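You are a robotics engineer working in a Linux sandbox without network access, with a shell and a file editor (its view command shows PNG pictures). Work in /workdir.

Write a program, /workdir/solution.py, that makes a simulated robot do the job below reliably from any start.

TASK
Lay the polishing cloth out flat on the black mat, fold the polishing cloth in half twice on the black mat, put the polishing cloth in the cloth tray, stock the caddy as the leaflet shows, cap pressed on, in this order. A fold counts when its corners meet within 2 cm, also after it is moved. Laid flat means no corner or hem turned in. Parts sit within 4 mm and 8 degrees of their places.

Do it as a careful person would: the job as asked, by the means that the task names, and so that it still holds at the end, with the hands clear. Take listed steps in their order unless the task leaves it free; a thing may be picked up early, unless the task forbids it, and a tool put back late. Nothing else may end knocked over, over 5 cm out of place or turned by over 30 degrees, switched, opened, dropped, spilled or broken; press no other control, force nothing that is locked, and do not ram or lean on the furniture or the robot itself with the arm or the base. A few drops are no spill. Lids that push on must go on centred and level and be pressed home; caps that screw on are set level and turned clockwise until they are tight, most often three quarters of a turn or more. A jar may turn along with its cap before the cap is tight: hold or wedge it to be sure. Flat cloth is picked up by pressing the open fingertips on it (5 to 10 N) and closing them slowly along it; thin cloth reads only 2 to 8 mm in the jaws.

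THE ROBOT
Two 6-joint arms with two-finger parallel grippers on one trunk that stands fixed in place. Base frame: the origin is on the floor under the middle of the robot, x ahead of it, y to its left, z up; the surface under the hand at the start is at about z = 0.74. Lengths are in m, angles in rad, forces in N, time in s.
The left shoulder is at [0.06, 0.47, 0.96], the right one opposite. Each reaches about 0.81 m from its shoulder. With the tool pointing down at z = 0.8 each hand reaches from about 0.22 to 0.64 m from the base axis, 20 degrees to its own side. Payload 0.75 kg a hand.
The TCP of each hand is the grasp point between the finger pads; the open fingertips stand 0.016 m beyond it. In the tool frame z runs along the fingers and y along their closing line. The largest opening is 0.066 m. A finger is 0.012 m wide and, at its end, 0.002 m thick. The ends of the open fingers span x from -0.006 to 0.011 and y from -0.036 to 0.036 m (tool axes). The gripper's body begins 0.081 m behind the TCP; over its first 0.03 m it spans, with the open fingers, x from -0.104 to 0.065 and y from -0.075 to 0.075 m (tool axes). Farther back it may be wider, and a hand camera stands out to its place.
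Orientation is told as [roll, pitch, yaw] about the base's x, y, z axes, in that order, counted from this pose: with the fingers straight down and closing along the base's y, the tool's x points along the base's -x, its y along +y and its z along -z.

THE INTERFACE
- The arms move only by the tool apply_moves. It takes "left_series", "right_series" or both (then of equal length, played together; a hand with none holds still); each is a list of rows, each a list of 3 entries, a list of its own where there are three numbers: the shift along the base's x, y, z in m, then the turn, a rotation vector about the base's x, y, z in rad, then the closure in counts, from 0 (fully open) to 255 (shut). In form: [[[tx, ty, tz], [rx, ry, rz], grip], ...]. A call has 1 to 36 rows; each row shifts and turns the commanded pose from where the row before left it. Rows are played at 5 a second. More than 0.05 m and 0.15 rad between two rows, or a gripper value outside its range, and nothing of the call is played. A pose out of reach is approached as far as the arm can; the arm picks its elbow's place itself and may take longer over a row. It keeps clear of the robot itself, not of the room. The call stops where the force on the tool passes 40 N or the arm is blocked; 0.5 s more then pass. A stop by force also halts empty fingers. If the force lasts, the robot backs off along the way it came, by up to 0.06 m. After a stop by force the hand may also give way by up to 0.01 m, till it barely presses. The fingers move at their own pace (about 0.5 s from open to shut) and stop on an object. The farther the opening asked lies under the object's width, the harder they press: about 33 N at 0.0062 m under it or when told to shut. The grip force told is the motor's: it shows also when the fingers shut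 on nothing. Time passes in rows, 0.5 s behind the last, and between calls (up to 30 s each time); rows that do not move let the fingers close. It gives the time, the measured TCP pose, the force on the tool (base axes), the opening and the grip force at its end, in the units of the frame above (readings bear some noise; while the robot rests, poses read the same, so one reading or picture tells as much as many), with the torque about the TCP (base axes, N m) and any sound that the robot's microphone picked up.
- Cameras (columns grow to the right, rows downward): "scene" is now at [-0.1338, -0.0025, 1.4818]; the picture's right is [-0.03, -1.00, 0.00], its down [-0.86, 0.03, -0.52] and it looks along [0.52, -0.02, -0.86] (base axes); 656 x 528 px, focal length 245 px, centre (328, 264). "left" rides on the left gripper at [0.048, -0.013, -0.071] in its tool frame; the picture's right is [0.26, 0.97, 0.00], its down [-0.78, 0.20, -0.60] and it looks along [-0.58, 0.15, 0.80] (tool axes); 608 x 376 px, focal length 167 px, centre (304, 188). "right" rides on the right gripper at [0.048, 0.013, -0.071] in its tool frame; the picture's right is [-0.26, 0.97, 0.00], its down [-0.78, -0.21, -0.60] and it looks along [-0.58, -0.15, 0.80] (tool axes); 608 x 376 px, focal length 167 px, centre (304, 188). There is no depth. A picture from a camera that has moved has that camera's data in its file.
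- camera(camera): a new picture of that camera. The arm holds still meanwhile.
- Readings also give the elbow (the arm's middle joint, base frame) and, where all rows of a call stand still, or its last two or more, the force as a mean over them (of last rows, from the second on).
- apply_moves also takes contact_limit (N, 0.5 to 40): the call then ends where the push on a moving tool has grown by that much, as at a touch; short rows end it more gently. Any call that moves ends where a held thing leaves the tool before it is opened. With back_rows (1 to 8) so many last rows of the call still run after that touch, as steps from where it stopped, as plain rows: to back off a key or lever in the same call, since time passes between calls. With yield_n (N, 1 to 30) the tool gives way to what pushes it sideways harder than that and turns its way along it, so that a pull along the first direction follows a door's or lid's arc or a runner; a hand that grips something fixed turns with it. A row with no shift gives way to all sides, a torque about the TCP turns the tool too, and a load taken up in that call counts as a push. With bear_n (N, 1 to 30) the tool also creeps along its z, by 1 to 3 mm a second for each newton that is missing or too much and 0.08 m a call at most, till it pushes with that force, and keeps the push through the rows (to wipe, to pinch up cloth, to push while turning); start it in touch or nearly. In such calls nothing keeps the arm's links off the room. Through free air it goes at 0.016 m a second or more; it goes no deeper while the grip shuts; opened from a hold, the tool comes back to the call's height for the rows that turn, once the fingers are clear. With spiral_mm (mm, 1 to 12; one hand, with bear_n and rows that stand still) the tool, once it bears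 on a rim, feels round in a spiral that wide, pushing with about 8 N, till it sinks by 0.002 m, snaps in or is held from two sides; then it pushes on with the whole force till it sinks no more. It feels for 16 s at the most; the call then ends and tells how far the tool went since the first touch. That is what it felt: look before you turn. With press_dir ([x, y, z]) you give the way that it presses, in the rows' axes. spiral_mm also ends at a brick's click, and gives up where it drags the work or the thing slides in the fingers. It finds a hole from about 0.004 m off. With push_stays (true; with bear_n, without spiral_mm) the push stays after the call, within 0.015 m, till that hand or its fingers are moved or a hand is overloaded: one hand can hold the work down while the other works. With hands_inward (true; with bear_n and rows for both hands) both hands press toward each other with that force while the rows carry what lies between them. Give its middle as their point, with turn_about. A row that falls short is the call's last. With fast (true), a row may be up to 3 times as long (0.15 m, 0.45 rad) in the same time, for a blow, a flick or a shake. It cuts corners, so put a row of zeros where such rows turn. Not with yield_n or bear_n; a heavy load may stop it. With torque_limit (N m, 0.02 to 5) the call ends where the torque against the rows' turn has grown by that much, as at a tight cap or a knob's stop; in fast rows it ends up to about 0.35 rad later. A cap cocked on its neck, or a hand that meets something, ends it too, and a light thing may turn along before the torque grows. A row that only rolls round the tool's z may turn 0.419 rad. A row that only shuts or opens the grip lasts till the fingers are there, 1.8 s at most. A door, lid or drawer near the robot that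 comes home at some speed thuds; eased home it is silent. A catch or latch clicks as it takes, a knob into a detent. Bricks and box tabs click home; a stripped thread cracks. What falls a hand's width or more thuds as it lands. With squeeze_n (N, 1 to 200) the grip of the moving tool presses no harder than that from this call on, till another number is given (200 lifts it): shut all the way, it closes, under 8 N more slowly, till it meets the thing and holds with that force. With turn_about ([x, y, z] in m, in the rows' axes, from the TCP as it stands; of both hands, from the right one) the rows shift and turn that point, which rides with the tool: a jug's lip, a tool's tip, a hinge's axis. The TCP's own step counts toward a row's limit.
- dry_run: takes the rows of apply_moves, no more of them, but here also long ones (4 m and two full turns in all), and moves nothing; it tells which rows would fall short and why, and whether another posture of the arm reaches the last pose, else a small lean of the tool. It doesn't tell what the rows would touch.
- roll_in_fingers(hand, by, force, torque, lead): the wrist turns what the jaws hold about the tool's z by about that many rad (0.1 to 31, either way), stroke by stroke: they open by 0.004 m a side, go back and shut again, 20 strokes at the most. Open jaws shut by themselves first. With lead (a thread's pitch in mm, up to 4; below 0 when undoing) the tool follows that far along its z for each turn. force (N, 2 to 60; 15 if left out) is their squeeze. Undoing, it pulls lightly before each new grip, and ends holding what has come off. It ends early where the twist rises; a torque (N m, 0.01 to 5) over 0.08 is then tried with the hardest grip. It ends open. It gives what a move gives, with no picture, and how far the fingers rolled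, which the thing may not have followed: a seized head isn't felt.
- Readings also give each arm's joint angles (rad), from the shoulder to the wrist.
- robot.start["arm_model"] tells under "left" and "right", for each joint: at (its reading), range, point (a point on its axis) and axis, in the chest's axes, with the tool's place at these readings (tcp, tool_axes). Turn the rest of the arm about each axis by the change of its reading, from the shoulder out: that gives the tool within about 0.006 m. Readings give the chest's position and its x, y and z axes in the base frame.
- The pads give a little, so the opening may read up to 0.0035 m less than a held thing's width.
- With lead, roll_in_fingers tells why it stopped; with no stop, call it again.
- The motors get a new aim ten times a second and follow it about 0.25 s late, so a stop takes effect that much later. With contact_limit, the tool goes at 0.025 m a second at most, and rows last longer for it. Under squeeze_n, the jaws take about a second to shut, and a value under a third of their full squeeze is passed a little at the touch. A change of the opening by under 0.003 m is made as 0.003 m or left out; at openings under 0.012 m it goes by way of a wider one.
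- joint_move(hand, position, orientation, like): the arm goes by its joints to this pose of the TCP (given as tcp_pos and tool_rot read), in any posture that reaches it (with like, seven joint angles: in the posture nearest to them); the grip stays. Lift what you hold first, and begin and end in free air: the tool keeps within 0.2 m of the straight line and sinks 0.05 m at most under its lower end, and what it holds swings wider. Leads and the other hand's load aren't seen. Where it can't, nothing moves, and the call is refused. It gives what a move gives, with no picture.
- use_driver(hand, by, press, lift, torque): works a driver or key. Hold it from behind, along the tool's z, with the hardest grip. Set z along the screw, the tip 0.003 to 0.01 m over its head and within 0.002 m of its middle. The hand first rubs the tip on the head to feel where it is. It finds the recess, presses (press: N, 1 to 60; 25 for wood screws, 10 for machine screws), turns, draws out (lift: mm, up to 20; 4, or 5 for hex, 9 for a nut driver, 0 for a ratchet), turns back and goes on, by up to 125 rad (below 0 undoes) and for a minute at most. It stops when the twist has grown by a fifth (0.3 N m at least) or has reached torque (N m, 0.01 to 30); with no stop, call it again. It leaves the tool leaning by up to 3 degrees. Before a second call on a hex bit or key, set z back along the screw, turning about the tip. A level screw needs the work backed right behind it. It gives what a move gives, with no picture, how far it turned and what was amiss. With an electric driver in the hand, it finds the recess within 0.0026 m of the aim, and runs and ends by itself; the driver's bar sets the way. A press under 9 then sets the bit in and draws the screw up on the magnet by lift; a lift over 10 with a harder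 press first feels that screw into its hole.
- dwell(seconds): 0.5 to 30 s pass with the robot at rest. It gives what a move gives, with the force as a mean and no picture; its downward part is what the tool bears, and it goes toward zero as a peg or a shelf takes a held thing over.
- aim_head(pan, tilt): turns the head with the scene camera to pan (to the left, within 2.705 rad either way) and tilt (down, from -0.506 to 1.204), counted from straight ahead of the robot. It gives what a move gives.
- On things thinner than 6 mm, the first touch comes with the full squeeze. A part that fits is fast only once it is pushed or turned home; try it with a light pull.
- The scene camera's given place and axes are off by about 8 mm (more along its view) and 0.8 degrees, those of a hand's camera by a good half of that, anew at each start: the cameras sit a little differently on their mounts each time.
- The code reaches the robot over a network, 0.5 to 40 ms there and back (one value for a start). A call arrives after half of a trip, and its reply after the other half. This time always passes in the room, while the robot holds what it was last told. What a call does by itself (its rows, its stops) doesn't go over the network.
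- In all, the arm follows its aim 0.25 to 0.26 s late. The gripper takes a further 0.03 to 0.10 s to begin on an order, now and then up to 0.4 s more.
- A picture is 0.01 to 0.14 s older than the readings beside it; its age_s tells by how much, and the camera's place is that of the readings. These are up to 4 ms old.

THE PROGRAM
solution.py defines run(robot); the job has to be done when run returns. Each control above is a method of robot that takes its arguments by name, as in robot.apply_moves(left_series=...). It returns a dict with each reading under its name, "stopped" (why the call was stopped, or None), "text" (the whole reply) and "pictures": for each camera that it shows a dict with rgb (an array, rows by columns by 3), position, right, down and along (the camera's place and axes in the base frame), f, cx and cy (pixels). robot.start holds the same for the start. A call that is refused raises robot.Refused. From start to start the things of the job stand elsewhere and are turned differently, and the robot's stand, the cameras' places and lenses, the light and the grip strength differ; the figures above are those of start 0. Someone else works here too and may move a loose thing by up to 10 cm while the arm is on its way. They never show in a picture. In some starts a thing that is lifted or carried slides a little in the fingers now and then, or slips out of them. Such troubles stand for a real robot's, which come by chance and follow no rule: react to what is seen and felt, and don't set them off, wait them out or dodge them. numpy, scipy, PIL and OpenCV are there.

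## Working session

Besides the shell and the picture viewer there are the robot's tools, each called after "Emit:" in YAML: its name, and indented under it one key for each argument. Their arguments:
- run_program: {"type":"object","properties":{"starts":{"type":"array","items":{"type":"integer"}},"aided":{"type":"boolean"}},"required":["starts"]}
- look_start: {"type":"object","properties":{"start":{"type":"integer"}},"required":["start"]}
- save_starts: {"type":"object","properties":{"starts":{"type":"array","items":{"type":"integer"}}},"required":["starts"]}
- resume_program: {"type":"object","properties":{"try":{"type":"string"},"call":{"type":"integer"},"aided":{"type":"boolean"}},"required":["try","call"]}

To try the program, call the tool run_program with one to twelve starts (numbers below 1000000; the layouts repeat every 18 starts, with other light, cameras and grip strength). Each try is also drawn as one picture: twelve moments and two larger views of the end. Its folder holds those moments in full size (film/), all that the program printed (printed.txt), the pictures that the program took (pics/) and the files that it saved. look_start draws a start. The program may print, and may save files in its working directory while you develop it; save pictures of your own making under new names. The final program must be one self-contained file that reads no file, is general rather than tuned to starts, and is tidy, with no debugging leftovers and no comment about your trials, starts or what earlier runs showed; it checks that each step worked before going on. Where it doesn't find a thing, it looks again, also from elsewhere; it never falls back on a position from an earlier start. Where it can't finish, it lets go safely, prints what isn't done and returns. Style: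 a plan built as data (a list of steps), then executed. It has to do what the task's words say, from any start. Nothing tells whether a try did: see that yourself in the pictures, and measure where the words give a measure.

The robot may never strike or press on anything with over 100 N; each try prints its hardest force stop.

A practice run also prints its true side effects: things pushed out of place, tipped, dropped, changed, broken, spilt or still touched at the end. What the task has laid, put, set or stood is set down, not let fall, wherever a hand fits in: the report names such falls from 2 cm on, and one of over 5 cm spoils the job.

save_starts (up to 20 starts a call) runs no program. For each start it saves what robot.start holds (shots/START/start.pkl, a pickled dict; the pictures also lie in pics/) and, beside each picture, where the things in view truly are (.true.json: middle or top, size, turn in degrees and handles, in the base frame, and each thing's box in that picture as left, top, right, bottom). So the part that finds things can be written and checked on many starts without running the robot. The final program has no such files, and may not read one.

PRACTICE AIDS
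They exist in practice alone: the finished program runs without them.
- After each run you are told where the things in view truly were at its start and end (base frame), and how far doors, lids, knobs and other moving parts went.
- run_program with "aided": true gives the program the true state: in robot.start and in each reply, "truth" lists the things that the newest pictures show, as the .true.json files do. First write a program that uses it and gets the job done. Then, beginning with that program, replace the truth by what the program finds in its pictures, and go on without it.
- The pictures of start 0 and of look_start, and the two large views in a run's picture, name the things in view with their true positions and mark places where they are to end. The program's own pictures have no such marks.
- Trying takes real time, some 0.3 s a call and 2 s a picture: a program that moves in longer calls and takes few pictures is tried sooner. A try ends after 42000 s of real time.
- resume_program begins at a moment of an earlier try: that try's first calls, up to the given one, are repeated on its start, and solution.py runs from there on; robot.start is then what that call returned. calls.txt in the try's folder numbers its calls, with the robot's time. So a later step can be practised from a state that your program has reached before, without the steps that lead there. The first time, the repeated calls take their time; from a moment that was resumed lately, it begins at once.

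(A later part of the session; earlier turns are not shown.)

Emit:
run_program:
  starts: [765,766,767,768,769,770,771,772,773,774,775,776]

```text
start 765: the program ran to its end; ended at 813 s after 544 calls; force stops 0; side effects: none; picture: runs/180_start765/film.png
truly, at the start (base frame, m): polishing cloth middle [0.35, 0.335, 0.74], its own corners [[0.223, 0.517, 0.741], [0.19, 0.22, 0.706], [0.468, 0.161, 0.743], [0.521, 0.458, 0.741]], 100% lying open; black mat top [0.455, -0.05, 0.742], turned -90.0 degrees; cloth tray top [0.394, -0.402, 0.744], turned -95.0 degrees; cleaning caddy middle [0.578, 0.24, 0.756], turned -138.0 degrees; dropper bottle middle [0.579, -0.333, 0.78], turned -178.0 degrees; dust blower middle [0.579, -0.467, 0.797], turned 62.0 degrees; swab tube middle [0.652, -0.556, 0.78], turned -134.0 degrees; dropper cap middle [0.582, -0.547, 0.75], turned -125.0 degrees; cloth tray middle [0.394, -0.402, 0.752], turned -95.0 degrees
truly, at the end (base frame, m): polishing cloth middle [0.399, -0.402, 0.749], its own corners [[0.34, -0.336, 0.758], [0.337, -0.313, 0.745], [0.339, -0.312, 0.747], [0.346, -0.324, 0.754]], 28% lying open; black mat top [0.455, -0.05, 0.742], turned -90.0 degrees; cloth tray top [0.394, -0.402, 0.744], turned -95.0 degrees; cleaning caddy middle [0.579, 0.255, 0.756], turned -138.0 degrees; dropper bottle middle [0.618, 0.29, 0.792], turned -179.0 degrees; dust blower middle [0.576, 0.251, 0.809], turned 106.0 degrees; swab tube middle [0.536, 0.216, 0.792], turned -100.0 degrees; dropper cap middle [0.618, 0.29, 0.826], turned -175.0 degrees; cloth tray middle [0.394, -0.402, 0.752], turned -95.0 degrees
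All done.

start 766: the program ran to its end; ended at 807 s after 524 calls; force stops 0; side effects: none; picture: runs/180_start766/film.png
truly, at the start (base frame, m): polishing cloth middle [0.418, 0.292, 0.743], its own corners [[0.298, 0.476, 0.741], [0.238, 0.181, 0.741], [0.534, 0.117, 0.744], [0.588, 0.389, 0.744]], 100% lying open; black mat top [0.455, -0.05, 0.742], turned -90.0 degrees; cloth tray top [0.408, -0.408, 0.744], turned -95.0 degrees; cleaning caddy middle [0.598, 0.298, 0.756], turned 126.0 degrees; dropper bottle middle [0.617, -0.411, 0.78], turned 164.0 degrees; dust blower middle [0.481, -0.591, 0.797], turned -20.0 degrees; swab tube middle [0.666, -0.576, 0.78], turned 98.0 degrees; dropper cap middle [0.685, -0.323, 0.75], turned 83.0 degrees; cloth tray middle [0.408, -0.408, 0.752], turned -95.0 degrees
truly, at the end (base frame, m): polishing cloth middle [0.413, -0.413, 0.749], its own corners [[0.353, -0.324, 0.75], [0.363, -0.329, 0.745], [0.366, -0.326, 0.747], [0.362, -0.323, 0.749]], 27% lying open; black mat top [0.455, -0.05, 0.742], turned -90.0 degrees; cloth tray top [0.408, -0.408, 0.744], turned -95.0 degrees; cleaning caddy middle [0.587, 0.3, 0.756], turned 121.0 degrees; dropper bottle middle [0.614, 0.255, 0.792], turned 166.0 degrees; dust blower middle [0.585, 0.303, 0.809], turned -78.0 degrees; swab tube middle [0.557, 0.349, 0.792], turned 159.0 degrees; dropper cap middle [0.614, 0.255, 0.826], turned 118.0 degrees; cloth tray middle [0.408, -0.408, 0.752], turned -95.0 degrees
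Looking again for the dropper bottle: a part slipped out of the fingers.
All done.

start 767: the program ran to its end; ended at 778 s after 507 calls; force stops 0; side effects: none; picture: runs/180_start767/film.png
truly, at the start (base frame, m): polishing cloth middle [0.35, 0.292, 0.74], its own corners [[0.216, 0.469, 0.741], [0.188, 0.169, 0.713], [0.475, 0.123, 0.742], [0.516, 0.422, 0.741]], 100% lying open; black mat top [0.455, -0.1, 0.742], turned -90.0 degrees; cloth tray top [0.373, -0.461, 0.744], turned -88.0 degrees; cleaning caddy middle [0.615, 0.242, 0.756], turned -178.0 degrees; dropper bottle middle [0.527, -0.577, 0.78], turned 100.0 degrees; dust blower middle [0.695, -0.478, 0.797], turned -38.0 degrees; swab tube middle [0.597, -0.456, 0.78], turned -54.0 degrees; dropper cap middle [0.632, -0.402, 0.75], turned -170.0 degrees; cloth tray middle [0.373, -0.461, 0.752], turned -88.0 degrees
truly, at the end (base frame, m): polishing cloth middle [0.374, -0.458, 0.75], its own corners [[0.313, -0.388, 0.75], [0.298, -0.388, 0.745], [0.299, -0.383, 0.748], [0.303, -0.389, 0.749]], 27% lying open; black mat top [0.455, -0.1, 0.742], turned -90.0 degrees; cloth tray top [0.373, -0.461, 0.744], turned -88.0 degrees; cleaning caddy middle [0.609, 0.247, 0.756], turned -177.0 degrees; dropper bottle middle [0.661, 0.25, 0.792], turned 86.0 degrees; dust blower middle [0.606, 0.246, 0.809], turned 8.0 degrees; swab tube middle [0.551, 0.244, 0.792], turned -38.0 degrees; dropper cap middle [0.661, 0.25, 0.826], turned 15.0 degrees; cloth tray middle [0.373, -0.461, 0.752], turned -88.0 degrees
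All done.

start 768: the program ran to its end; ended at 867 s after 574 calls; force stops 0; side effects: none; picture: runs/180_start768/film.png
truly, at the start (base frame, m): polishing cloth middle [0.349, 0.283, 0.74], its own corners [[0.189, 0.424, 0.716], [0.208, 0.123, 0.741], [0.51, 0.147, 0.742], [0.481, 0.448, 0.741]], 100% lying open; black mat top [0.455, -0.1, 0.742], turned -90.0 degrees; cloth tray top [0.368, -0.452, 0.744], turned -88.0 degrees; cleaning caddy middle [0.593, 0.322, 0.756], turned -171.0 degrees; dropper bottle middle [0.646, -0.459, 0.78], turned 123.0 degrees; dust blower middle [0.528, -0.578, 0.797], turned 176.0 degrees; swab tube middle [0.45, -0.627, 0.78], turned -31.0 degrees; dropper cap middle [0.686, -0.524, 0.75], turned -96.0 degrees; cloth tray middle [0.368, -0.452, 0.752], turned -88.0 degrees
truly, at the end (base frame, m): polishing cloth middle [0.373, -0.448, 0.749], its own corners [[0.311, -0.373, 0.75], [0.295, -0.383, 0.745], [0.295, -0.378, 0.747], [0.307, -0.371, 0.749]], 27% lying open; black mat top [0.455, -0.1, 0.742], turned -90.0 degrees; cloth tray top [0.368, -0.452, 0.744], turned -88.0 degrees; cleaning caddy middle [0.593, 0.322, 0.756], turned -171.0 degrees; dropper bottle middle [0.646, 0.33, 0.792], turned 123.0 degrees; dust blower middle [0.59, 0.32, 0.809], turned -140.0 degrees; swab tube middle [0.535, 0.313, 0.792], turned -2.0 degrees; dropper cap middle [0.646, 0.33, 0.826], turned 15.0 degrees; cloth tray middle [0.368, -0.452, 0.752], turned -88.0 degrees
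All done.

start 769: the program ran to its end; ended at 799 s after 540 calls; force stops 0; side effects: none; picture: runs/180_start769/film.png
truly, at the start (base frame, m): polishing cloth middle [0.355, 0.367, 0.74], its own corners [[0.24, 0.557, 0.741], [0.191, 0.264, 0.702], [0.462, 0.185, 0.742], [0.533, 0.479, 0.741]], 100% lying open; black mat top [0.455, -0.05, 0.742], turned -90.0 degrees; cloth tray top [0.408, -0.308, 0.745], turned 87.0 degrees; cleaning caddy middle [0.537, 0.284, 0.756], turned -101.0 degrees; dropper bottle middle [0.512, -0.464, 0.78], turned 158.0 degrees; dust blower middle [0.656, -0.552, 0.797], turned 6.0 degrees; swab tube middle [0.441, -0.505, 0.78], turned -87.0 degrees; dropper cap middle [0.684, -0.435, 0.75], turned 91.0 degrees; cloth tray middle [0.408, -0.308, 0.753], turned 87.0 degrees
truly, at the end (base frame, m): polishing cloth middle [0.414, -0.31, 0.75], its own corners [[0.355, -0.228, 0.752], [0.349, -0.23, 0.747], [0.352, -0.227, 0.75], [0.354, -0.231, 0.751]], 27% lying open; black mat top [0.455, -0.05, 0.742], turned -90.0 degrees; cloth tray top [0.408, -0.308, 0.745], turned 87.0 degrees; cleaning caddy middle [0.536, 0.285, 0.756], turned -101.0 degrees; dropper bottle middle [0.545, 0.337, 0.792], turned 157.0 degrees; dust blower middle [0.535, 0.28, 0.809], turned 80.0 degrees; swab tube middle [0.524, 0.229, 0.792], turned -90.0 degrees; dropper cap middle [0.545, 0.337, 0.826], turned -169.0 degrees; cloth tray middle [0.408, -0.308, 0.753], turned 87.0 degrees
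All done.

start 770: the program ran to its end; ended at 1729 s after 1102 calls; force stops 0; side effects: none; picture: runs/180_start770/film.png
truly, at the start (base frame, m): polishing cloth middle [0.339, 0.299, 0.74], its own corners [[0.195, 0.463, 0.726], [0.191, 0.161, 0.712], [0.479, 0.142, 0.745], [0.492, 0.444, 0.741]], 100% lying open; black mat top [0.455, -0.05, 0.742], turned -90.0 degrees; cloth tray top [0.373, -0.397, 0.744], turned -94.0 degrees; cleaning caddy middle [0.558, 0.228, 0.757], turned 66.0 degrees; dropper bottle middle [0.442, -0.601, 0.78], turned -68.0 degrees; dust blower middle [0.59, -0.461, 0.797], turned 141.0 degrees; swab tube middle [0.623, -0.374, 0.78], turned 97.0 degrees; dropper cap middle [0.529, -0.528, 0.75], turned -117.0 degrees; cloth tray middle [0.373, -0.397, 0.752], turned -94.0 degrees
truly, at the end (base frame, m): polishing cloth middle [0.374, -0.4, 0.749], its own corners [[0.306, -0.316, 0.752], [0.311, -0.323, 0.751], [0.322, -0.322, 0.759], [0.312, -0.323, 0.746]], 27% lying open; black mat top [0.455, -0.05, 0.742], turned -90.0 degrees; cloth tray top [0.373, -0.397, 0.744], turned -94.0 degrees; cleaning caddy middle [0.558, 0.226, 0.757], turned 64.0 degrees; dropper bottle middle [0.495, -0.626, 0.756], turned -103.0 degrees; dust blower middle [0.561, 0.23, 0.811], turned 155.0 degrees; swab tube middle [0.584, 0.278, 0.793], turned 97.0 degrees; dropper cap middle [0.529, -0.528, 0.75], turned -117.0 degrees; cloth tray middle [0.373, -0.397, 0.752], turned -94.0 degrees
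Could not fold the cloth in half again: a place is out of the left arm's reach.
Laying the cloth out again: the hands cannot take two corners.
Could not lay the cloth out flat: the cloth does not lie flat.
Looking again for the dropper bottle: a part slipped out of the fingers.
Looking again for the dropper bottle: no hand can take the dropper bottle where it is.
Looking again for the dropper bottle: no hand can take the dropper bottle where it is.
Looking again for the dropper bottle: no hand can take the dropper bottle where it is.
Looking again for the dropper bottle: no hand can take the dropper bottle where it is.
Looking again for the dropper bottle: no hand can take the dropper bottle where it is.
Looking again for the dropper bottle: no hand can take the dropper bottle where it is.
Looking again for the dropper bottle: no hand can take the dropper bottle where it is.
Could not put the dropper bottle in the caddy: the dropper bottle is not in its place.
Not done: put the dropper bottle in the caddy; press the cap on.

start 771: the program ran to its end; ended at 798 s after 517 calls; force stops 0; side effects: none; picture: runs/180_start771/film.png
truly, at the start (base frame, m): polishing cloth middle [0.346, 0.282, 0.74], its own corners [[0.213, 0.46, 0.741], [0.192, 0.161, 0.704], [0.47, 0.111, 0.744], [0.513, 0.411, 0.741]], 100% lying open; black mat top [0.455, -0.05, 0.742], turned -90.0 degrees; cloth tray top [0.393, -0.436, 0.744], turned -88.0 degrees; cleaning caddy middle [0.597, 0.25, 0.756], turned 102.0 degrees; dropper bottle middle [0.652, -0.333, 0.78], turned -154.0 degrees; dust blower middle [0.711, -0.5, 0.797], turned -66.0 degrees; swab tube middle [0.629, -0.405, 0.78], turned 26.0 degrees; dropper cap middle [0.553, -0.335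, 0.75], turned 77.0 degrees; cloth tray middle [0.393, -0.436, 0.752], turned -88.0 degrees
truly, at the end (base frame, m): polishing cloth middle [0.391, -0.43, 0.749], its own corners [[0.32, -0.359, 0.75], [0.314, -0.365, 0.745], [0.314, -0.361, 0.747], [0.317, -0.358, 0.748]], 27% lying open; black mat top [0.455, -0.05, 0.742], turned -90.0 degrees; cloth tray top [0.393, -0.436, 0.744], turned -88.0 degrees; cleaning caddy middle [0.592, 0.252, 0.756], turned 104.0 degrees; dropper bottle middle [0.606, 0.201, 0.792], turned -119.0 degrees; dust blower middle [0.591, 0.255, 0.809], turned -7.0 degrees; swab tube middle [0.578, 0.309, 0.792], turned 20.0 degrees; dropper cap middle [0.606, 0.201, 0.826], turned 122.0 degrees; cloth tray middle [0.393, -0.436, 0.752], turned -88.0 degrees
All done.

start 772: the program ran to its end; ended at 741 s after 492 calls; force stops 0; side effects: none; picture: runs/180_start772/film.png
truly, at the start (base frame, m): polishing cloth middle [0.349, 0.298, 0.741], its own corners [[0.213, 0.473, 0.741], [0.188, 0.173, 0.714], [0.477, 0.131, 0.744], [0.514, 0.428, 0.741]], 100% lying open; black mat top [0.455, -0.05, 0.742], turned -90.0 degrees; cloth tray top [0.378, -0.414, 0.744], turned -90.0 degrees; cleaning caddy middle [0.566, 0.367, 0.756], turned -122.0 degrees; dropper bottle middle [0.564, -0.343, 0.78], turned -120.0 degrees; dust blower middle [0.555, -0.435, 0.797], turned -102.0 degrees; swab tube middle [0.662, -0.397, 0.78], turned -64.0 degrees; dropper cap middle [0.672, -0.5, 0.75], turned 95.0 degrees; cloth tray middle [0.378, -0.414, 0.752], turned -90.0 degrees
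truly, at the end (base frame, m): polishing cloth middle [0.381, -0.413, 0.748], its own corners [[0.31, -0.339, 0.749], [0.312, -0.342, 0.745], [0.312, -0.34, 0.747], [0.312, -0.334, 0.749]], 25% lying open; black mat top [0.455, -0.05, 0.742], turned -90.0 degrees; cloth tray top [0.378, -0.414, 0.744], turned -90.0 degrees; cleaning caddy middle [0.566, 0.366, 0.756], turned -122.0 degrees; dropper bottle middle [0.595, 0.411, 0.792], turned -119.0 degrees; dust blower middle [0.564, 0.363, 0.809], turned -59.0 degrees; swab tube middle [0.535, 0.317, 0.792], turned -64.0 degrees; dropper cap middle [0.595, 0.411, 0.826], turned 165.0 degrees; cloth tray middle [0.378, -0.414, 0.752], turned -90.0 degrees
All done.

start 773: the program ran to its end; ended at 841 s after 538 calls; force stops 0; side effects: none; picture: runs/180_start773/film.png
truly, at the start (base frame, m): polishing cloth middle [0.363, 0.294, 0.754], its own corners [[0.311, 0.366, 0.741], [0.277, 0.201, 0.745], [0.458, 0.208, 0.755], [0.456, 0.375, 0.741]], 37% lying open; black mat top [0.455, -0.05, 0.742], turned -90.0 degrees; cloth tray top [0.405, -0.427, 0.744], turned -105.0 degrees; cleaning caddy middle [0.559, 0.204, 0.757], turned 107.0 degrees; dropper bottle middle [0.753, -0.406, 0.78], turned -103.0 degrees; dust blower middle [0.599, -0.289, 0.797], turned 49.0 degrees; swab tube middle [0.665, -0.5, 0.78], turned 71.0 degrees; dropper cap middle [0.749, -0.347, 0.75], turned 21.0 degrees; cloth tray middle [0.405, -0.427, 0.752], turned -105.0 degrees
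truly, at the end (base frame, m): polishing cloth middle [0.406, -0.438, 0.749], its own corners [[0.364, -0.345, 0.75], [0.359, -0.351, 0.745], [0.359, -0.346, 0.748], [0.365, -0.342, 0.749]], 26% lying open; black mat top [0.455, -0.05, 0.742], turned -90.0 degrees; cloth tray top [0.405, -0.427, 0.744], turned -105.0 degrees; cleaning caddy middle [0.557, 0.205, 0.757], turned 110.0 degrees; dropper bottle middle [0.574, 0.156, 0.794], turned -85.0 degrees; dust blower middle [0.555, 0.209, 0.811], turned 100.0 degrees; swab tube middle [0.536, 0.26, 0.793], turned 73.0 degrees; dropper cap middle [0.574, 0.157, 0.828], turned -69.0 degrees; cloth tray middle [0.405, -0.427, 0.752], turned -105.0 degrees
All done.

start 774: the program ran to its end; ended at 877 s after 599 calls; force stops 0; side effects: none; picture: runs/180_start774/film.png
truly, at the start (base frame, m): polishing cloth middle [0.363, 0.294, 0.754], its own corners [[0.311, 0.366, 0.741], [0.277, 0.201, 0.745], [0.458, 0.208, 0.755], [0.456, 0.375, 0.741]], 37% lying open; black mat top [0.455, -0.05, 0.742], turned -90.0 degrees; cloth tray top [0.365, -0.395, 0.744], turned -90.0 degrees; cleaning caddy middle [0.516, 0.227, 0.757], turned -81.0 degrees; dropper bottle middle [0.533, -0.288, 0.78], turned 96.0 degrees; dust blower middle [0.644, -0.338, 0.797], turned 45.0 degrees; swab tube middle [0.545, -0.378, 0.78], turned -37.0 degrees; dropper cap middle [0.367, -0.574, 0.75], turned 5.0 degrees; cloth tray middle [0.365, -0.395, 0.752], turned -90.0 degrees
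truly, at the end (base frame, m): polishing cloth middle [0.364, -0.398, 0.749], its own corners [[0.293, -0.323, 0.748], [0.309, -0.313, 0.745], [0.307, -0.31, 0.751], [0.305, -0.321, 0.749]], 27% lying open; black mat top [0.455, -0.05, 0.742], turned -90.0 degrees; cloth tray top [0.365, -0.395, 0.744], turned -90.0 degrees; cleaning caddy middle [0.517, 0.228, 0.757], turned -82.0 degrees; dropper bottle middle [0.51, 0.281, 0.792], turned 90.0 degrees; dust blower middle [0.519, 0.224, 0.811], turned 45.0 degrees; swab tube middle [0.526, 0.172, 0.794], turned -38.0 degrees; dropper cap middle [0.51, 0.281, 0.826], turned 180.0 degrees; cloth tray middle [0.365, -0.395, 0.752], turned -90.0 degrees
Looking again for the dropper bottle: a part slipped out of the fingers.
Looking again for the dropper bottle: a part slipped out of the fingers.
All done.

start 775: the program ran to its end; ended at 720 s after 479 calls; force stops 0; side effects: none; picture: runs/180_start775/film.png
truly, at the start (base frame, m): polishing cloth middle [0.363, 0.262, 0.742], its own corners [[0.219, 0.43, 0.741], [0.197, 0.129, 0.738], [0.5, 0.102, 0.744], [0.522, 0.401, 0.741]], 100% lying open; black mat top [0.455, -0.05, 0.742], turned -90.0 degrees; cloth tray top [0.397, -0.404, 0.744], turned -90.0 degrees; cleaning caddy middle [0.551, 0.267, 0.756], turned -114.0 degrees; dropper bottle middle [0.555, -0.472, 0.78], turned 18.0 degrees; dust blower middle [0.697, -0.512, 0.797], turned 58.0 degrees; swab tube middle [0.541, -0.601, 0.78], turned 134.0 degrees; dropper cap middle [0.569, -0.357, 0.75], turned -67.0 degrees; cloth tray middle [0.397, -0.404, 0.752], turned -90.0 degrees
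truly, at the end (base frame, m): polishing cloth middle [0.393, -0.401, 0.749], its own corners [[0.32, -0.326, 0.75], [0.323, -0.332, 0.745], [0.326, -0.33, 0.747], [0.326, -0.321, 0.749]], 26% lying open; black mat top [0.455, -0.05, 0.742], turned -90.0 degrees; cloth tray top [0.397, -0.404, 0.744], turned -90.0 degrees; cleaning caddy middle [0.551, 0.267, 0.756], turned -114.0 degrees; dropper bottle middle [0.573, 0.316, 0.792], turned 2.0 degrees; dust blower middle [0.55, 0.263, 0.809], turned 102.0 degrees; swab tube middle [0.528, 0.214, 0.792], turned -160.0 degrees; dropper cap middle [0.573, 0.316, 0.826], turned -31.0 degrees; cloth tray middle [0.397, -0.404, 0.752], turned -90.0 degrees
All done.

start 776: the program ran to its end; ended at 907 s after 592 calls; force stops 0; side effects: none; picture: runs/180_start776/film.png
truly, at the start (base frame, m): polishing cloth middle [0.363, 0.294, 0.754], its own corners [[0.311, 0.366, 0.741], [0.277, 0.201, 0.745], [0.458, 0.208, 0.755], [0.456, 0.375, 0.741]], 37% lying open; black mat top [0.455, -0.05, 0.742], turned -90.0 degrees; cloth tray top [0.396, -0.436, 0.744], turned -90.0 degrees; cleaning caddy middle [0.557, 0.181, 0.757], turned -103.0 degrees; dropper bottle middle [0.67, -0.318, 0.78], turned 177.0 degrees; dust blower middle [0.609, -0.573, 0.797], turned 76.0 degrees; swab tube middle [0.404, -0.581, 0.78], turned -71.0 degrees; dropper cap middle [0.636, -0.372, 0.75], turned -178.0 degrees; cloth tray middle [0.396, -0.436, 0.752], turned -90.0 degrees
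truly, at the end (base frame, m): polishing cloth middle [0.398, -0.436, 0.75], its own corners [[0.337, -0.367, 0.75], [0.325, -0.364, 0.745], [0.325, -0.353, 0.752], [0.331, -0.366, 0.749]], 27% lying open; black mat top [0.455, -0.05, 0.742], turned -90.0 degrees; cloth tray top [0.396, -0.436, 0.744], turned -90.0 degrees; cleaning caddy middle [0.557, 0.182, 0.757], turned -110.0 degrees; dropper bottle middle [0.575, 0.232, 0.792], turned 178.0 degrees; dust blower middle [0.557, 0.18, 0.811], turned -133.0 degrees; swab tube middle [0.538, 0.128, 0.795], turned -40.0 degrees; dropper cap middle [0.575, 0.232, 0.826], turned -173.0 degrees; cloth tray middle [0.396, -0.436, 0.752], turned -90.0 degrees
Could not put the caddy back: the caddy is not where it was.
All done.
```

```bash
cd /workdir; ls runs/180_start765/pics | grep png | tr '\n' ' '; echo; ls runs/180_start770/pics | grep png | tr '\n' ' '; ls runs/180_start770 runs/180_start770/film
```

```text
000_left.png 000_right.png 000_scene.png 003_scene.png 006_left.png 007_right.png 011_left.png 012_right.png 015_left.png 016_right.png 020_left.png 021_right.png 025_left.png 026_right.png 029_left.png 030_right.png 034_left.png 035_right.png 039_left.png 040_right.png 042_scene.png 043_scene.png 069_scene.png 083_scene.png 102_scene.png 103_scene.png 107_left.png 112_left.png 129_scene.png 130_scene.png 166_scene.png 167_scene.png 182_scene.png 183_scene.png 196_left.png 232_left.png 234_right.png 235_scene.png 238_right.png 252_scene.png 257_left.png 302_scene.png 303_scene.png 304_scene.png 338_scene.png 339_scene.png 340_scene.png 344_left.png 346_scene.png 350_left.png 355_right.png 373_left.png 393_scene.png 397_left.png 399_scene.png 403_left.png 408_right.png 426_left.png 431_left.png 437_left.png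 459_scene.png 463_left.png 465_scene.png 469_left.png 474_right.png 489_left.png 509_scene.png 513_left.png 515_scene.png 519_left.png 524_right.png 542_left.png 561_scene.png 565_left.png 569_left.png 588_left.png 
000_left.png 000_right.png 000_scene.png 003_scene.png 006_left.png 007_right.png 011_left.png 012_right.png 015_left.png 016_right.png 020_left.png 021_right.png 025_left.png 026_right.png 029_left.png 030_right.png 034_left.png 035_right.png 039_left.png 040_right.png 042_scene.png 043_scene.png 068_scene.png 084_scene.png 098_scene.png 099_scene.png 1000_right.png 1002_scene.png 1006_left.png 1008_scene.png 1012_left.png 1014_scene.png 1018_left.png 1023_right.png 1025_scene.png 1029_left.png 1031_scene.png 1035_left.png 1038_scene.png 103_left.png 1042_left.png 1047_right.png 1064_left.png 1084_scene.png 1088_left.png 108_left.png 1090_scene.png 1094_left.png 1099_right.png 1116_left.png 1135_scene.png 1139_left.png 1143_left.png 125_scene.png 126_scene.png 162_scene.png 163_scene.png 175_scene.png 176_scene.png 194_left.png 228_left.png 230_right.png 231_scene.png 234_right.png 247_scene.png 252_left.png 294_scene.png 315_scene.png 334_scene.png 345_scene.png 356_scene.png 374_scene.png 389_scene.png 391_scene.png 412_scene.png 424_scene.png 435_scene.png 447_scene.png 472_scene.png 485_scene.png 496_scene.png 508_scene.png 519_scene.png 551_scene.png 566_scene.png 581_scene.png 596_scene.png 611_scene.png 624_scene.png 637_scene.png 652_scene.png 687_scene.png 699_scene.png 714_scene.png 728_scene.png 743_scene.png 744_scene.png 745_scene.png 773_scene.png 774_scene.png 785_scene.png 786_scene.png 802_left.png 832_left.png 834_right.png 835_scene.png 838_right.png 850_scene.png 855_left.png 900_scene.png 901_scene.png 902_scene.png 934_scene.png 935_scene.png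 936_scene.png 940_left.png 944_left.png 959_scene.png 963_left.png 965_scene.png 969_left.png 974_right.png 985_scene.png 989_left.png 991_scene.png 995_left.png runs/180_start770:
calls.txt
film
film.png
pics
printed.txt
solution.py

runs/180_start770/film:
00_0s.png
01_168s.png
02_452s.png
03_770s.png
04_962s.png
05_1141s.png
06_1358s.png
07_1409s.png
08_1447s.png
09_1514s.png
10_1560s.png
11_1729s.png
```

```bash
cd /workdir && cat dev/src/45_fold.py
```

```text
# ---------------------------------------------------------------- folding

RIDGE_OPENING = 0.043
RIDGE_WIDTH = 0.016
# The least and the greatest sides of the cloth after so many clean folds.
FOLDED_SIDES = {1: ((0.135, 0.28), (0.163, 0.323)), 2: ((0.135, 0.14), (0.175, 0.185))}
# Place along x, height and tilt of the fingertips while the hanging halves are drawn down on the mat.
LAY_HALVES = ((0.56, 0.168, 0.55), (0.555, 0.150, 0.55), (0.50, 0.132, 0.50), (0.44, 0.112, 0.38),
              (0.39, 0.085, 0.22), (0.34, 0.048, 0.08), (0.30, 0.015, 0.0))
# The arch lies so far from the strip's end and from its hems, and is raised between two openings.
ARCH_ALONG = 0.045
ARCH_INSET = 0.034
ARCH_OPENINGS = 0.056, 0.040, 0.035
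TUNNEL_ROOM = 0.004
HEM_SLOPE = 0.60
HEM_OPENING = 0.032
HEM_DEPTH = 0.042
SPINE_ALONG = 0.042
SPINE_INNER = 0.03
ROLLED_WRIST = np.array([0.0, 0.0, 0.0, 1.5, 0.0, 0.0])
# Share of the way and height of the fingertips while a fold is turned over, and each hand's roll and bend.
FLIP = ((0.06, 0.032, (0.3, 0.55), (0.6, 1.3)), (0.16, 0.058, (0.75, 0.35), (0.95, 0.85)),
        (0.28, 0.080, (1.2, 0.15), (1.3, 0.45)), (0.45, 0.090, (1.65, -0.03), (1.65, -0.03)),
        (0.64, 0.080, (2.0, -0.2), (2.0, -0.2)), (0.79, 0.062, (2.3, -0.4), (2.3, -0.4)),
        (0.91, 0.040, (2.7, -0.6), (2.75, -0.6)), (1.0, 0.016, (np.pi, -0.75), (np.pi, -0.8)))
# How far the corner that the left hand holds reaches from the fingertips, along the strip and out from it:
# the least and the most as it is seen in the jaws, and as it then comes to lie.
FLAP_ALONG = (0.027, 0.053), (0.026, 0.052)
FLAP_OUT = (0.027, 0.044), (0.027, 0.048)
# From the left fingertips to the strip's far end, where no slack is left to push that end on.
TAUT_STRIP = 0.2435
RELEASE = 0.016
# From the left hand's landing place: the right hand strokes so far inward, the left one so far along and out.
SMOOTHING = 0.07, 0.106
CORNER_STROKE = (0.018, 0.006), (0.021, 0.022)
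FOLD_OPENING = 0.04
# Depth and rise of the finger that goes in under the last fold.
UNDER_FOLD = (-0.008, 0.0), (0.005, 0.0), (0.013, 0.002)
# Share of the way to the tray's rim, share of the turn, height and slope of the fingertips that tow the cloth.
TOW_ROUND = ((0.2, 0.2, 0.025, 0.68), (0.45, 0.5, 0.034, 0.78), (0.7, 0.8, 0.047, 0.82), (1.0, 1.0, 0.058, 0.88))
# Way past the tray's middle, height and slope.
TOW_IN = ((-0.04, 0.052, 1.0), (0.02, 0.026, 1.2), (0.054, 0.02, 1.3))


def tip_pose(tip, axes):
    return tip - axes @ FINGERTIP, axes


def come_down(rig, poses, force=PINCH_FORCE):
    """Brings the fingertips to their poses just above the cloth, and presses them on it."""
    if rig.follow({arm: [pose] for arm, pose in poses.items()}, 0.018):
        raise Failed("a hand struck something")
    rig.settle(poses, 0.0007, 4)
    rig.press(poses, force)


def close_slowly(rig, shifts, width, rows):
    rig.nudge(shifts, closure(width), rows)
    rig.open_to(shifts, width)


def raise_ridge(rig, cloth):
    """Both hands gather a ridge on the line that halves the cloth between its near and its far edge."""
    holds = []
    for arm in rig.arms.values():
        out = arm.side * cloth.leftward
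        point = cloth.rim(cloth.centre, out) - 0.022 * out
        point = (cloth.rim(point, cloth.ahead) + cloth.rim(point, -cloth.ahead)) / 2 + 0.002 * cloth.ahead
        holds.append(Hold(arm, point, bearing(-out), 0.35))
        arm.grip = closure(RIDGE_OPENING)
    rig.swing({h.arm: (h.pose(0.05)[0] + [0.0, 0.02 * h.arm.side, 0.0], h.pose()[1]) for h in holds})
    come_down(rig, {hold.arm: hold.pose(0.007) for hold in holds})
    for width in (RIDGE_WIDTH, 0.0):
        close_slowly(rig, {hold.arm: 0 * UP for hold in holds}, width, 7)
        rig.ease(rig.arms.values())
    return holds


def folded_cloth(job, folds):
    """The cloth in the head's picture, where it has the shape of so many clean folds."""
    cloth = Cloth(job.overview(), job.room, MAT_TOP + 0.004 * folds)
    sides, (least, greatest) = np.sort(cloth.sides), FOLDED_SIDES[folds]
    probe(job.rig, 'shape', (*sides, cloth.area))  # DBG
    if (sides < least).any() or (sides > greatest).any() or cloth.area < 0.75 * sides.prod():
        raise Failed("the cloth's corners do not meet")
    return cloth


def fold_once(job):
    rig = job.rig
    cloth = Cloth(job.overview(), job.room)
    if cloth.hems.min() < 0.275:
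        raise Failed("the cloth no longer lies flat")
    holds = raise_ridge(rig, cloth)
    probe(rig, 'ridge')  # DBG
    if any(hold.arm.width < CLOTH_IN_JAWS for hold in holds):
        spread(rig, {hold.arm: 0 * UP for hold in holds})
        raise Failed("the fingers did not get the cloth's middle")
    hang_and_lay(rig, holds, LAY_HALVES)
    rig.open_to(rig.arms.values(), 0.03)
    folded_cloth(job, 1)


def turn_strip(job):
    """Turns the halved cloth's hems to the left."""
    cloth = folded_cloth(job, 1)
    swivel(job, cloth, cloth.yaw, np.pi / 2)
    cloth = folded_cloth(job, 1)
    if cloth.sides[0] < cloth.sides[1] or abs(cloth.yaw) > 0.2:
        raise Failed("the halved cloth has not turned with the fingers")


def side_axes(side, inward, slope):
    """Fingers that point inward and down by `slope`, one above the other, the camera to their left
    (`side` 1) or to their right (-1)."""
    z, x = np.cos(slope) * inward - np.sin(slope) * UP, side * np.cross(UP, inward)
    return np.stack([x, np.cross(z, x), z], 1)


def cloth_at(view, points):
    return is_yellowish(colours_at(view.rgb, view.pixels(points)))


def tunnel(view, mouth, along):
    """Where along the hem a fingertip has most room under the arch, and how much."""
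    spots, heights = np.arange(-0.024, 0.036, 0.0005), np.arange(-0.012, 0.03, 0.0005)
    cloth = cloth_at(view, mouth + spots[:, None, None] * along + heights[:, None] * UP)
    roof = ndimage.median_filter(heights[cloth.argmax(1)], 5)
    floor = np.interp(spots, spots[[0, -1]], [np.median(roof[:8]), np.median(roof[-8:])])
    room = ndimage.gaussian_filter1d(ndimage.minimum_filter1d(roof - floor, 21), 2)
    best = np.argmax(np.where(np.abs(spots) < 0.014, room, -1.0))
    return spots[best], room[best]


def feel_mat(rig, arm, pose, opening):
    """Comes down from a pose till the lower finger touches; gives the fingertips' mean height there."""
    rig.follow({arm: [pose]}, 0.008)
    rig.settle({arm: pose}, 0.001, 2)
    rig.press([arm], 3.0, FINGERTIP - np.sign(pose[1][2, 1]) * np.array([0.0, opening / 2 + 0.002, 0.0]))
    height = arm.tip[2]
    probe(rig, 'felt', height - (pose[0] + pose[1] @ FINGERTIP)[2] + 0.004)  # DBG
    rig.ease([arm])
    return height


def raise_arch(rig, arch, mouth, along, force):
    """The right hand gathers the cloth till the left one sees under both layers.
    Gives the arch's place along the hem, or None where it does not rise."""
    right = rig.right
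    right.grip = closure(ARCH_OPENINGS[0])
    rig.swing({right: arch.pose(0.05)})
    come_down(rig, {right: arch.pose(0.006)}, force)
    for opening in ARCH_OPENINGS[1:]:
        close_slowly(rig, {right: 0 * UP}, opening, 7)
        aside, room = tunnel(rig.look(rig.left), mouth - 0.003 * np.cross(UP, along), along)
        probe(rig, 'front', (aside, room, mouth, along))  # DBG
        if room > TUNNEL_ROOM:
            return aside
    rig.nudge({right: 0 * UP}, closure(ARCH_OPENINGS[0]), 7)
    rig.ease([right])
    return None


def holds_both_layers(rig, tip, axes, along):
    """Raises the left hand a little: it must hold cloth, and the mat under it must be bare."""
    left, out = rig.left, np.cross(UP, along)
    beneath = at_height(tip, MAT_TOP + 0.002) + np.array(
        [a * along + b * out for a in np.linspace(-0.003, 0.009, 6) for b in np.linspace(-0.012, 0.004, 6)])
    rig.follow({left: [tip_pose(tip + 0.012 * along + 0.02 * UP, axes)]}, 0.015)
    left_behind = cloth_at(rig.look(left), beneath).mean()
    probe(rig, 'lifted', (left_behind,))  # DBG
    return left_behind < 0.3 and left.width > CLOTH_IN_JAWS


def take_hems(rig, strip, along, force):
    """The right hand arches both layers near the strip's end; the left one reaches in under the arch.
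    Tells whether it has got both."""
    left, right, out = rig.left, rig.right, np.cross(UP, along)
    hem = strip.rim(strip.corners[0] + ARCH_ALONG * along - 0.03 * out, out)
    middle = at_height(strip.rim(hem - ARCH_INSET * out, -along), MAT_TOP) + ARCH_ALONG * along
    arch = Hold(right, middle + 0.003 * UP, bearing(out), 0.58)
    axes, mouth = side_axes(1, -out, HEM_SLOPE), middle + ARCH_INSET * out
    tip = mouth - HEM_DEPTH * out + (HEM_OPENING / 2 + 0.005) * np.cos(HEM_SLOPE) * UP
    lookout = tip_pose(mouth - 0.028 * along + 0.02 * out + 0.022 * UP, axes)
    left.grip = closure(HEM_OPENING)
    if left.joints[4] > 0:
        rig.take_posture(left, left.inverse(*tip_pose(tip + [0.02, 0.07, 0.1], axes), ROLLED_WRIST))
    rig.follow({left: [lookout]}, 0.018)
    aside = raise_arch(rig, arch, mouth, along, force)
    if aside is None:
        return False
    tip = tip + aside * along
    outside = tip_pose(tip + (HEM_DEPTH + 0.019) * out + 0.004 * UP, axes)
    tip = at_height(tip, feel_mat(rig, left, outside, HEM_OPENING) + 0.001)
    for pose in (tip_pose(tip + back * out, axes) for back in np.linspace(HEM_DEPTH + 0.002, 0.0, 5)):
        rig.follow({left: [pose]}, 0.008)
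        rig.settle({left: pose}, 0.001, 2)
    probe(rig, 'in')  # DBG
    rig.ease([right])
    rig.follow({right: [(right.place + 0.065 * UP - 0.04 * out, right.pose[1])]}, 0.015)
    rig.open_to([right], OPENING)
    for width in (0.016, 0.007, 0.0):
        close_slowly(rig, {left: 0 * UP}, width, 3)
    if holds_both_layers(rig, tip, axes, along):
        rig.follow({left: [tip_pose(tip + 0.005 * along, axes)]}, 0.01)
        return True
    rig.follow({left: [tip_pose(tip - 0.004 * along, axes)]}, 0.01)
    rig.open_to([left], HEM_OPENING)
    rig.follow({left: [outside]}, 0.01)
    return False


def scoop_fold(rig, arm, nose, out, axes, thick, inner, shift):
    """One fingertip presses on the layers `inner` behind a fold, the other scoops the fold up."""
    outer = 0.012
    axes = turn(np.cross(UP, out) * np.arcsin(0.6 * thick / (inner + outer))) @ axes
    point = at_height(nose + (outer - inner) / 2 * out, MAT_TOP + 0.7 * thick)
    arm.grip = closure(inner + outer)
    rig.swing({arm: arm.within_reach(point + 0.06 * UP, axes)})
    come_down(rig, {arm: arm.within_reach(point + 0.007 * UP, axes)})
    close_slowly(rig, {arm: -shift * out}, 0.0, 7)
    rig.ease([arm])
    if arm.width < CLOTH_IN_JAWS:
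        raise Failed("the fingers did not pick the fold up")


def flip_pose(arm, tip, out, roll, bend):
    """Fingers that hold the cloth from the side, bent against its plane, and rolled over with it."""
    return tip_pose(tip, turn(roll * out) @ side_axes(arm.side, -arm.side * out, bend))


def flip_route(arm, out, goal):
    """A hand's poses in an arc to the goal, rolling as far as its wrist allows."""
    stations = [(at_height(arm.tip + share * (goal - arm.tip), MAT_TOP + height), *hands[HANDS.index(arm.name)])
                for share, height, *hands in FLIP]
    end, _, last_bend = stations[-1]
    for most in np.arange(np.pi, 2.4, -0.04):
        last = flip_pose(arm, end, out, most, last_bend)
        joints = arm.inverse(*last, arm.joints)
        if joints is not None and joints[2] > 0.6 and -2.92 < joints[5] < 1.0:
            arc = [flip_pose(arm, tip, out, min(roll, most - 0.15), bend) for tip, roll, bend in stations[:-1]]
            return arc + [last]
    raise Failed("the far end of the halved cloth is out of reach")


def edge_beyond(view, points, way):
    """How far the cloth's edge lies beyond some points along it, at each of them."""
    steps = np.arange(-0.025, 0.025, 0.0005)
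    return np.where(cloth_at(view, points[:, None] + steps[:, None] * way), steps, steps[0]).max(1)


def held_flap(rig):
    """How far the corner in the left jaws will lie from the fingertips, as the right hand's camera sees it."""
    view, tip, (aside, _, back) = rig.look(rig.right), rig.left.tip, -rig.left.pose[1].T
    end = 0.04 + np.median(edge_beyond(view, tip + 0.04 * aside + np.outer(np.arange(0.0, 0.016, 0.002), back), aside))
    hem = 0.03 + edge_beyond(view, tip + 0.03 * back + np.outer(np.arange(-0.01, 0.025, 0.001), aside), back).max()
    probe(rig, 'flap', (end, hem, rig.left.pose))  # DBG
    note('seen', *mm([end, hem]))  # DBG
    return np.array([np.interp(end, *FLAP_ALONG), np.interp(hem, *FLAP_OUT)])


def sight_far_end(rig, corner, along):
    """The strip's far corner, sighted along its edge: the head sees it too far off where it curls up."""
    out = np.cross(UP, along)
    rig.swing({rig.right: rig.right.within_reach(corner - 0.11 * out + 0.1 * UP, tool_axes(bearing(out), 0.75))})
    rig.call("dwell", seconds=0.5)
    edge = corner - np.outer(np.arange(0.008, 0.03, 0.002), out)
    beyond = np.median(edge_beyond(rig.look(rig.right), edge, along))
    probe(rig, 'sighted', (corner + beyond * along, corner))  # DBG
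    return corner + beyond * along if abs(beyond) < 0.02 else corner


def settled_corner(tip, sighted, drawn, along):
    """Where the far corner will lie: the scoop has drawn it aside and back, and slack will push it on."""
    creep = 0.7 * (TAUT_STRIP - (sighted - tip) @ along) + 0.55 * drawn
    return sighted + drawn * np.cross(UP, along) + np.clip(creep, -0.009, 0.008) * along


def turn_over(rig, along, corner, flap):
    """Both hands take the strip's end over to its far corner, and line it up with the hems below.
    Gives the place that the left one is to come down at."""
    out, aside = np.cross(UP, along), 0.0
    landing = at_height(corner - flap @ [along, out], rig.left.tip[2])
    way, crease = unit(landing - rig.left.tip), (landing + rig.left.tip) / 2
    routes = {arm: flip_route(arm, out, arm.tip + 2 * (crease - arm.tip) @ way * way) for arm in rig.arms.values()}
    for first in range(0, len(FLIP), 2):
        if first == len(FLIP) - 2:
            hem = corner - np.outer(np.arange(0.02, 0.06, 0.002), along)
            rig.call("dwell", seconds=0.5)
            aside = np.clip(np.median(edge_beyond(rig.look(rig.left), hem - 0.001 * UP, out)), -0.008, 0.008)
            probe(rig, 'hem', aside)  # DBG
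        legs = {arm: [(place + aside * out, axes) for place, axes in route[first:first + 2]]
                for arm, route in routes.items()}
        if rig.follow(legs, 0.018):
            raise Failed("the hands were stopped while they turned the fold over")
    rig.settle({arm: leg[-1] for arm, leg in legs.items()}, 0.001, 2)
    return landing + aside * out


def draw_out(rig, arm):
    """Opens the jaws a little and draws the fingers out from between the layers."""
    rig.open_to([arm], RELEASE)
    rig.follow({arm: [(arm.place - 0.055 * arm.pose[1][:, 2], arm.pose[1])]}, 0.01)


def roll_back(rig, arm):
    rig.follow({arm: [(arm.place + [-0.04, 0.02 * arm.side, 0.09], arm.pose[1] @ rot_z(0.6 * arm.side))]})


def smooth_out(rig, landing, along):
    """The left hand holds the hems down while the right one lets go and strokes the slack away from them;
    the right one then holds the cloth down while the left one lets go and strokes the corner flat."""
    left, right, start, out = rig.left, rig.right, at_height(landing, MAT_TOP + 0.009), np.cross(UP, along)
    axes = left.pose[1]
    rig.settle({left: tip_pose(start, axes)}, 0.001, 2)
    rig.press([left], 5.0)
    draw_out(rig, right)
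    roll_back(rig, right)
    probe(rig, 'pinned')  # DBG
    stroke(rig, {right: [tip_pose(start - gone * out, tool_axes(bearing(out), 0.58)) for gone in SMOOTHING]})
    come_down(rig, {right: tip_pose(start - 0.08 * out + 0.008 * UP, right.pose[1])})
    probe(rig, 'smooth')  # DBG
    rig.ease([left])
    rig.follow({left: [(left.place + 0.008 * UP, axes)]}, 0.008)
    draw_out(rig, left)
    probe(rig, 'free')  # DBG
    corner = [tip_pose(start + a * along + b * out, axes @ rot_z(0.3)) for a, b in CORNER_STROKE]
    left.grip = closure(0.004)
    rig.follow({left: [(corner[0][0] + 0.04 * UP, corner[0][1])]})
    slide(rig, {left: corner})
    probe(rig, 'ironed')  # DBG
    roll_back(rig, left)
    rig.ease([right])


def fold_again(job):
    rig = job.rig
    for attempt in range(3):
        strip = folded_cloth(job, 1)
        if attempt:
            swivel(job, strip, strip.yaw + np.pi / 2, np.pi / 2)
            strip = folded_cloth(job, 1)
        along = unit(at_height(strip.corners[3] - strip.corners[0], 0.0))
        probe(rig, 'before', strip.corners)  # DBG
        if take_hems(rig, strip, along, PINCH_FORCE + 2 * attempt):
            break
    else:
        raise Failed("the fingers did not get both layers of the halved cloth")
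    out = np.cross(UP, along)
    flap = held_flap(rig)
    far = Cloth(rig.look(), job.room, MAT_TOP + 0.004).corners[3]
    note('flap', *mm(flap))  # DBG
    sighted = sight_far_end(rig, far, along)
    end = strip.rim(strip.corners[1] + 0.03 * (along + out), -along)
    scoop_fold(rig, rig.right, strip.rim(end + SPINE_ALONG * along, -out), -out, tool_axes(bearing(-along), 0.25),
               0.003, SPINE_INNER, SPINE_INNER / 2 - 0.001)
    moved = Cloth(rig.look(), job.room, MAT_TOP + 0.004).corners[3]
    probe(rig, 'spine', np.array([moved] * 4))  # DBG
    note('creep', mm((settled_corner(rig.left.tip, sighted, (moved - far) @ out, along) - sighted) @ along))  # DBG
    landing = turn_over(rig, along, settled_corner(rig.left.tip, sighted, (moved - far) @ out, along), flap)
    probe(rig, 'held', landing)  # DBG
    smooth_out(rig, landing, along)
    folded_cloth(job, 2)
    job.fold_heading = bearing(along)


def grip_fold(rig, nose, inward, slope):
    """The right hand takes a round fold by its faces, with its lower finger under the bulge."""
    arm, axes = rig.right, side_axes(1, inward, slope)
    tip = nose + (FOLD_OPENING / 2 + 0.002) * axes[:, 1]
    arm.grip = closure(FOLD_OPENING)
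    above = arm.inverse(*tip_pose(tip - 0.03 * inward + 0.1 * UP, axes))
    if above is None:
        raise Failed("the folded cloth is out of reach")
    rig.take_posture(arm, above if above[4] < 0 else flipped(above))
    outside = tip_pose(tip - 0.016 * inward + 0.007 * UP, axes)
    tip = at_height(tip, feel_mat(rig, arm, outside, FOLD_OPENING) + 0.001)
    for pose in (tip_pose(tip + depth * inward + rise * UP, axes) for depth, rise in UNDER_FOLD):
        rig.follow({arm: [pose]}, 0.008)
        rig.settle({arm: pose}, 0.001, 1)
    probe(rig, 'under')  # DBG
    for width in (0.026, 0.013, 0.0):
        close_slowly(rig, {arm: 0 * UP}, width, 3)
    if arm.width < CLOTH_IN_JAWS:
        raise Failed("the fingers did not pick the fold up")


def tow_route(start, way, tray, yaw):
    """Places, headings and slopes of the fingertips that swing the cloth round behind them and over the rim."""
    onward, last = heading(yaw - np.pi / 2), yaw + 1.48
    rim = tray - TRAY_SIDE / 2 * onward
    bend = np.array([min(rim[0], start[0]) - 0.09 * np.cos(way), start[1] + 0.3 * (rim[1] - start[1]), 0.0])
    route = [(at_height((1 - s) ** 2 * start + 2 * s * (1 - s) * bend + s ** 2 * rim, TABLE + height),
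              way + turned * (last - way), slope) for s, turned, height, slope in TOW_ROUND]
    route += [(at_height(tray + gone * onward, TABLE + height), last, slope) for gone, height, slope in TOW_IN]
    return [station for station in route[:-1] if (station[0] - start) @ onward > 0] + route[-1:]


def tow_pose(arm, tip, way, slope):
    """The fingers' pose at a station, less steep where the wrist would meet its end."""
    for less in np.arange(0.0, 0.5, 0.03):
        pose = tip_pose(tip, side_axes(1, heading(way), slope - less))
        joints = arm.inverse(*pose, arm.joints)
        if joints is not None and 0.0 < joints[5] < 2.9:
            return pose
    raise Failed("the tray is out of reach")


def put_in_tray(job):
    """Tows the cloth by its last fold, so that its layers lie on each other all the way."""
    rig, arm = job.rig, job.rig.right
    cloth = folded_cloth(job, 2)
    tray, yaw = job.find_tray(rig.look())
    inward = max(quarters(cloth.yaw), key=lambda n: n @ heading(job.fold_heading))
    across = np.cross(UP, inward)
    ends = [cloth.rim(cloth.centre + aside * across, -inward) for aside in (-0.035, 0.035)]
    way = bearing(np.cross(ends[1] - ends[0], UP))
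    nose = at_height(cloth.rim(cloth.centre, -inward), MAT_TOP)
    near_tray = np.abs((nose - 0.1 * inward - tray) @ rot_z(yaw))[:2].max() < TRAY_SIDE / 2 + 0.04
    grip_fold(rig, nose, heading(way), 1.0 if near_tray else HEM_SLOPE)
    probe(rig, 'picked')  # DBG
    for tip, job.fold_heading, slope in tow_route(arm.tip, way, tray, yaw):
        convey(rig, {arm: tow_pose(arm, tip, job.fold_heading, slope)}, 0.015)
        probe(rig, 'tow')  # DBG
    rig.open_to([arm], 0.03)
    rig.nudge({arm: -0.12 * arm.pose[1][:, 2]}, rows=8)
    cloth = folded_cloth(job, 2)
    tray, yaw = job.find_tray(rig.look())
    if np.abs((cloth.outline - tray) @ rot_z(yaw))[:, :2].max() > TRAY_SIDE / 2 + 0.012:
        raise Failed("the cloth does not lie within the tray")
```

```bash
cd /workdir && python3 - <<'E'
import cv2,numpy as np
def crop(f,box=(230,150,530,330)):
    im=cv2.imread(f)[box[1]:box[3],box[0]:box[2]]; im=cv2.resize(im,(608,376),interpolation=cv2.INTER_CUBIC); cv2.putText(im,f[14:17]+' '+f[-13:-4],(4,16),0,.55,(0,0,255),2); return im
def full(f):
    im=cv2.resize(cv2.imread(f),(608,376)); cv2.putText(im,f[14:17]+' '+f[-13:-4],(4,16),0,.55,(0,0,255),2); return im
a='runs/180_start765/pics/';b='runs/180_start770/pics/'
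ims=[crop(a+'183_scene.png'),full(a+'234_right.png'),crop(a+'302_scene.png'),crop(a+'338_scene.png'),crop(b+'294_scene.png'),full(b+'1000_right.png')]
cv2.imwrite('v/a.png',np.vstack([np.hstack(ims[i:i+2]) for i in (0,2,4)]))
E
```

```text
(no output)
```

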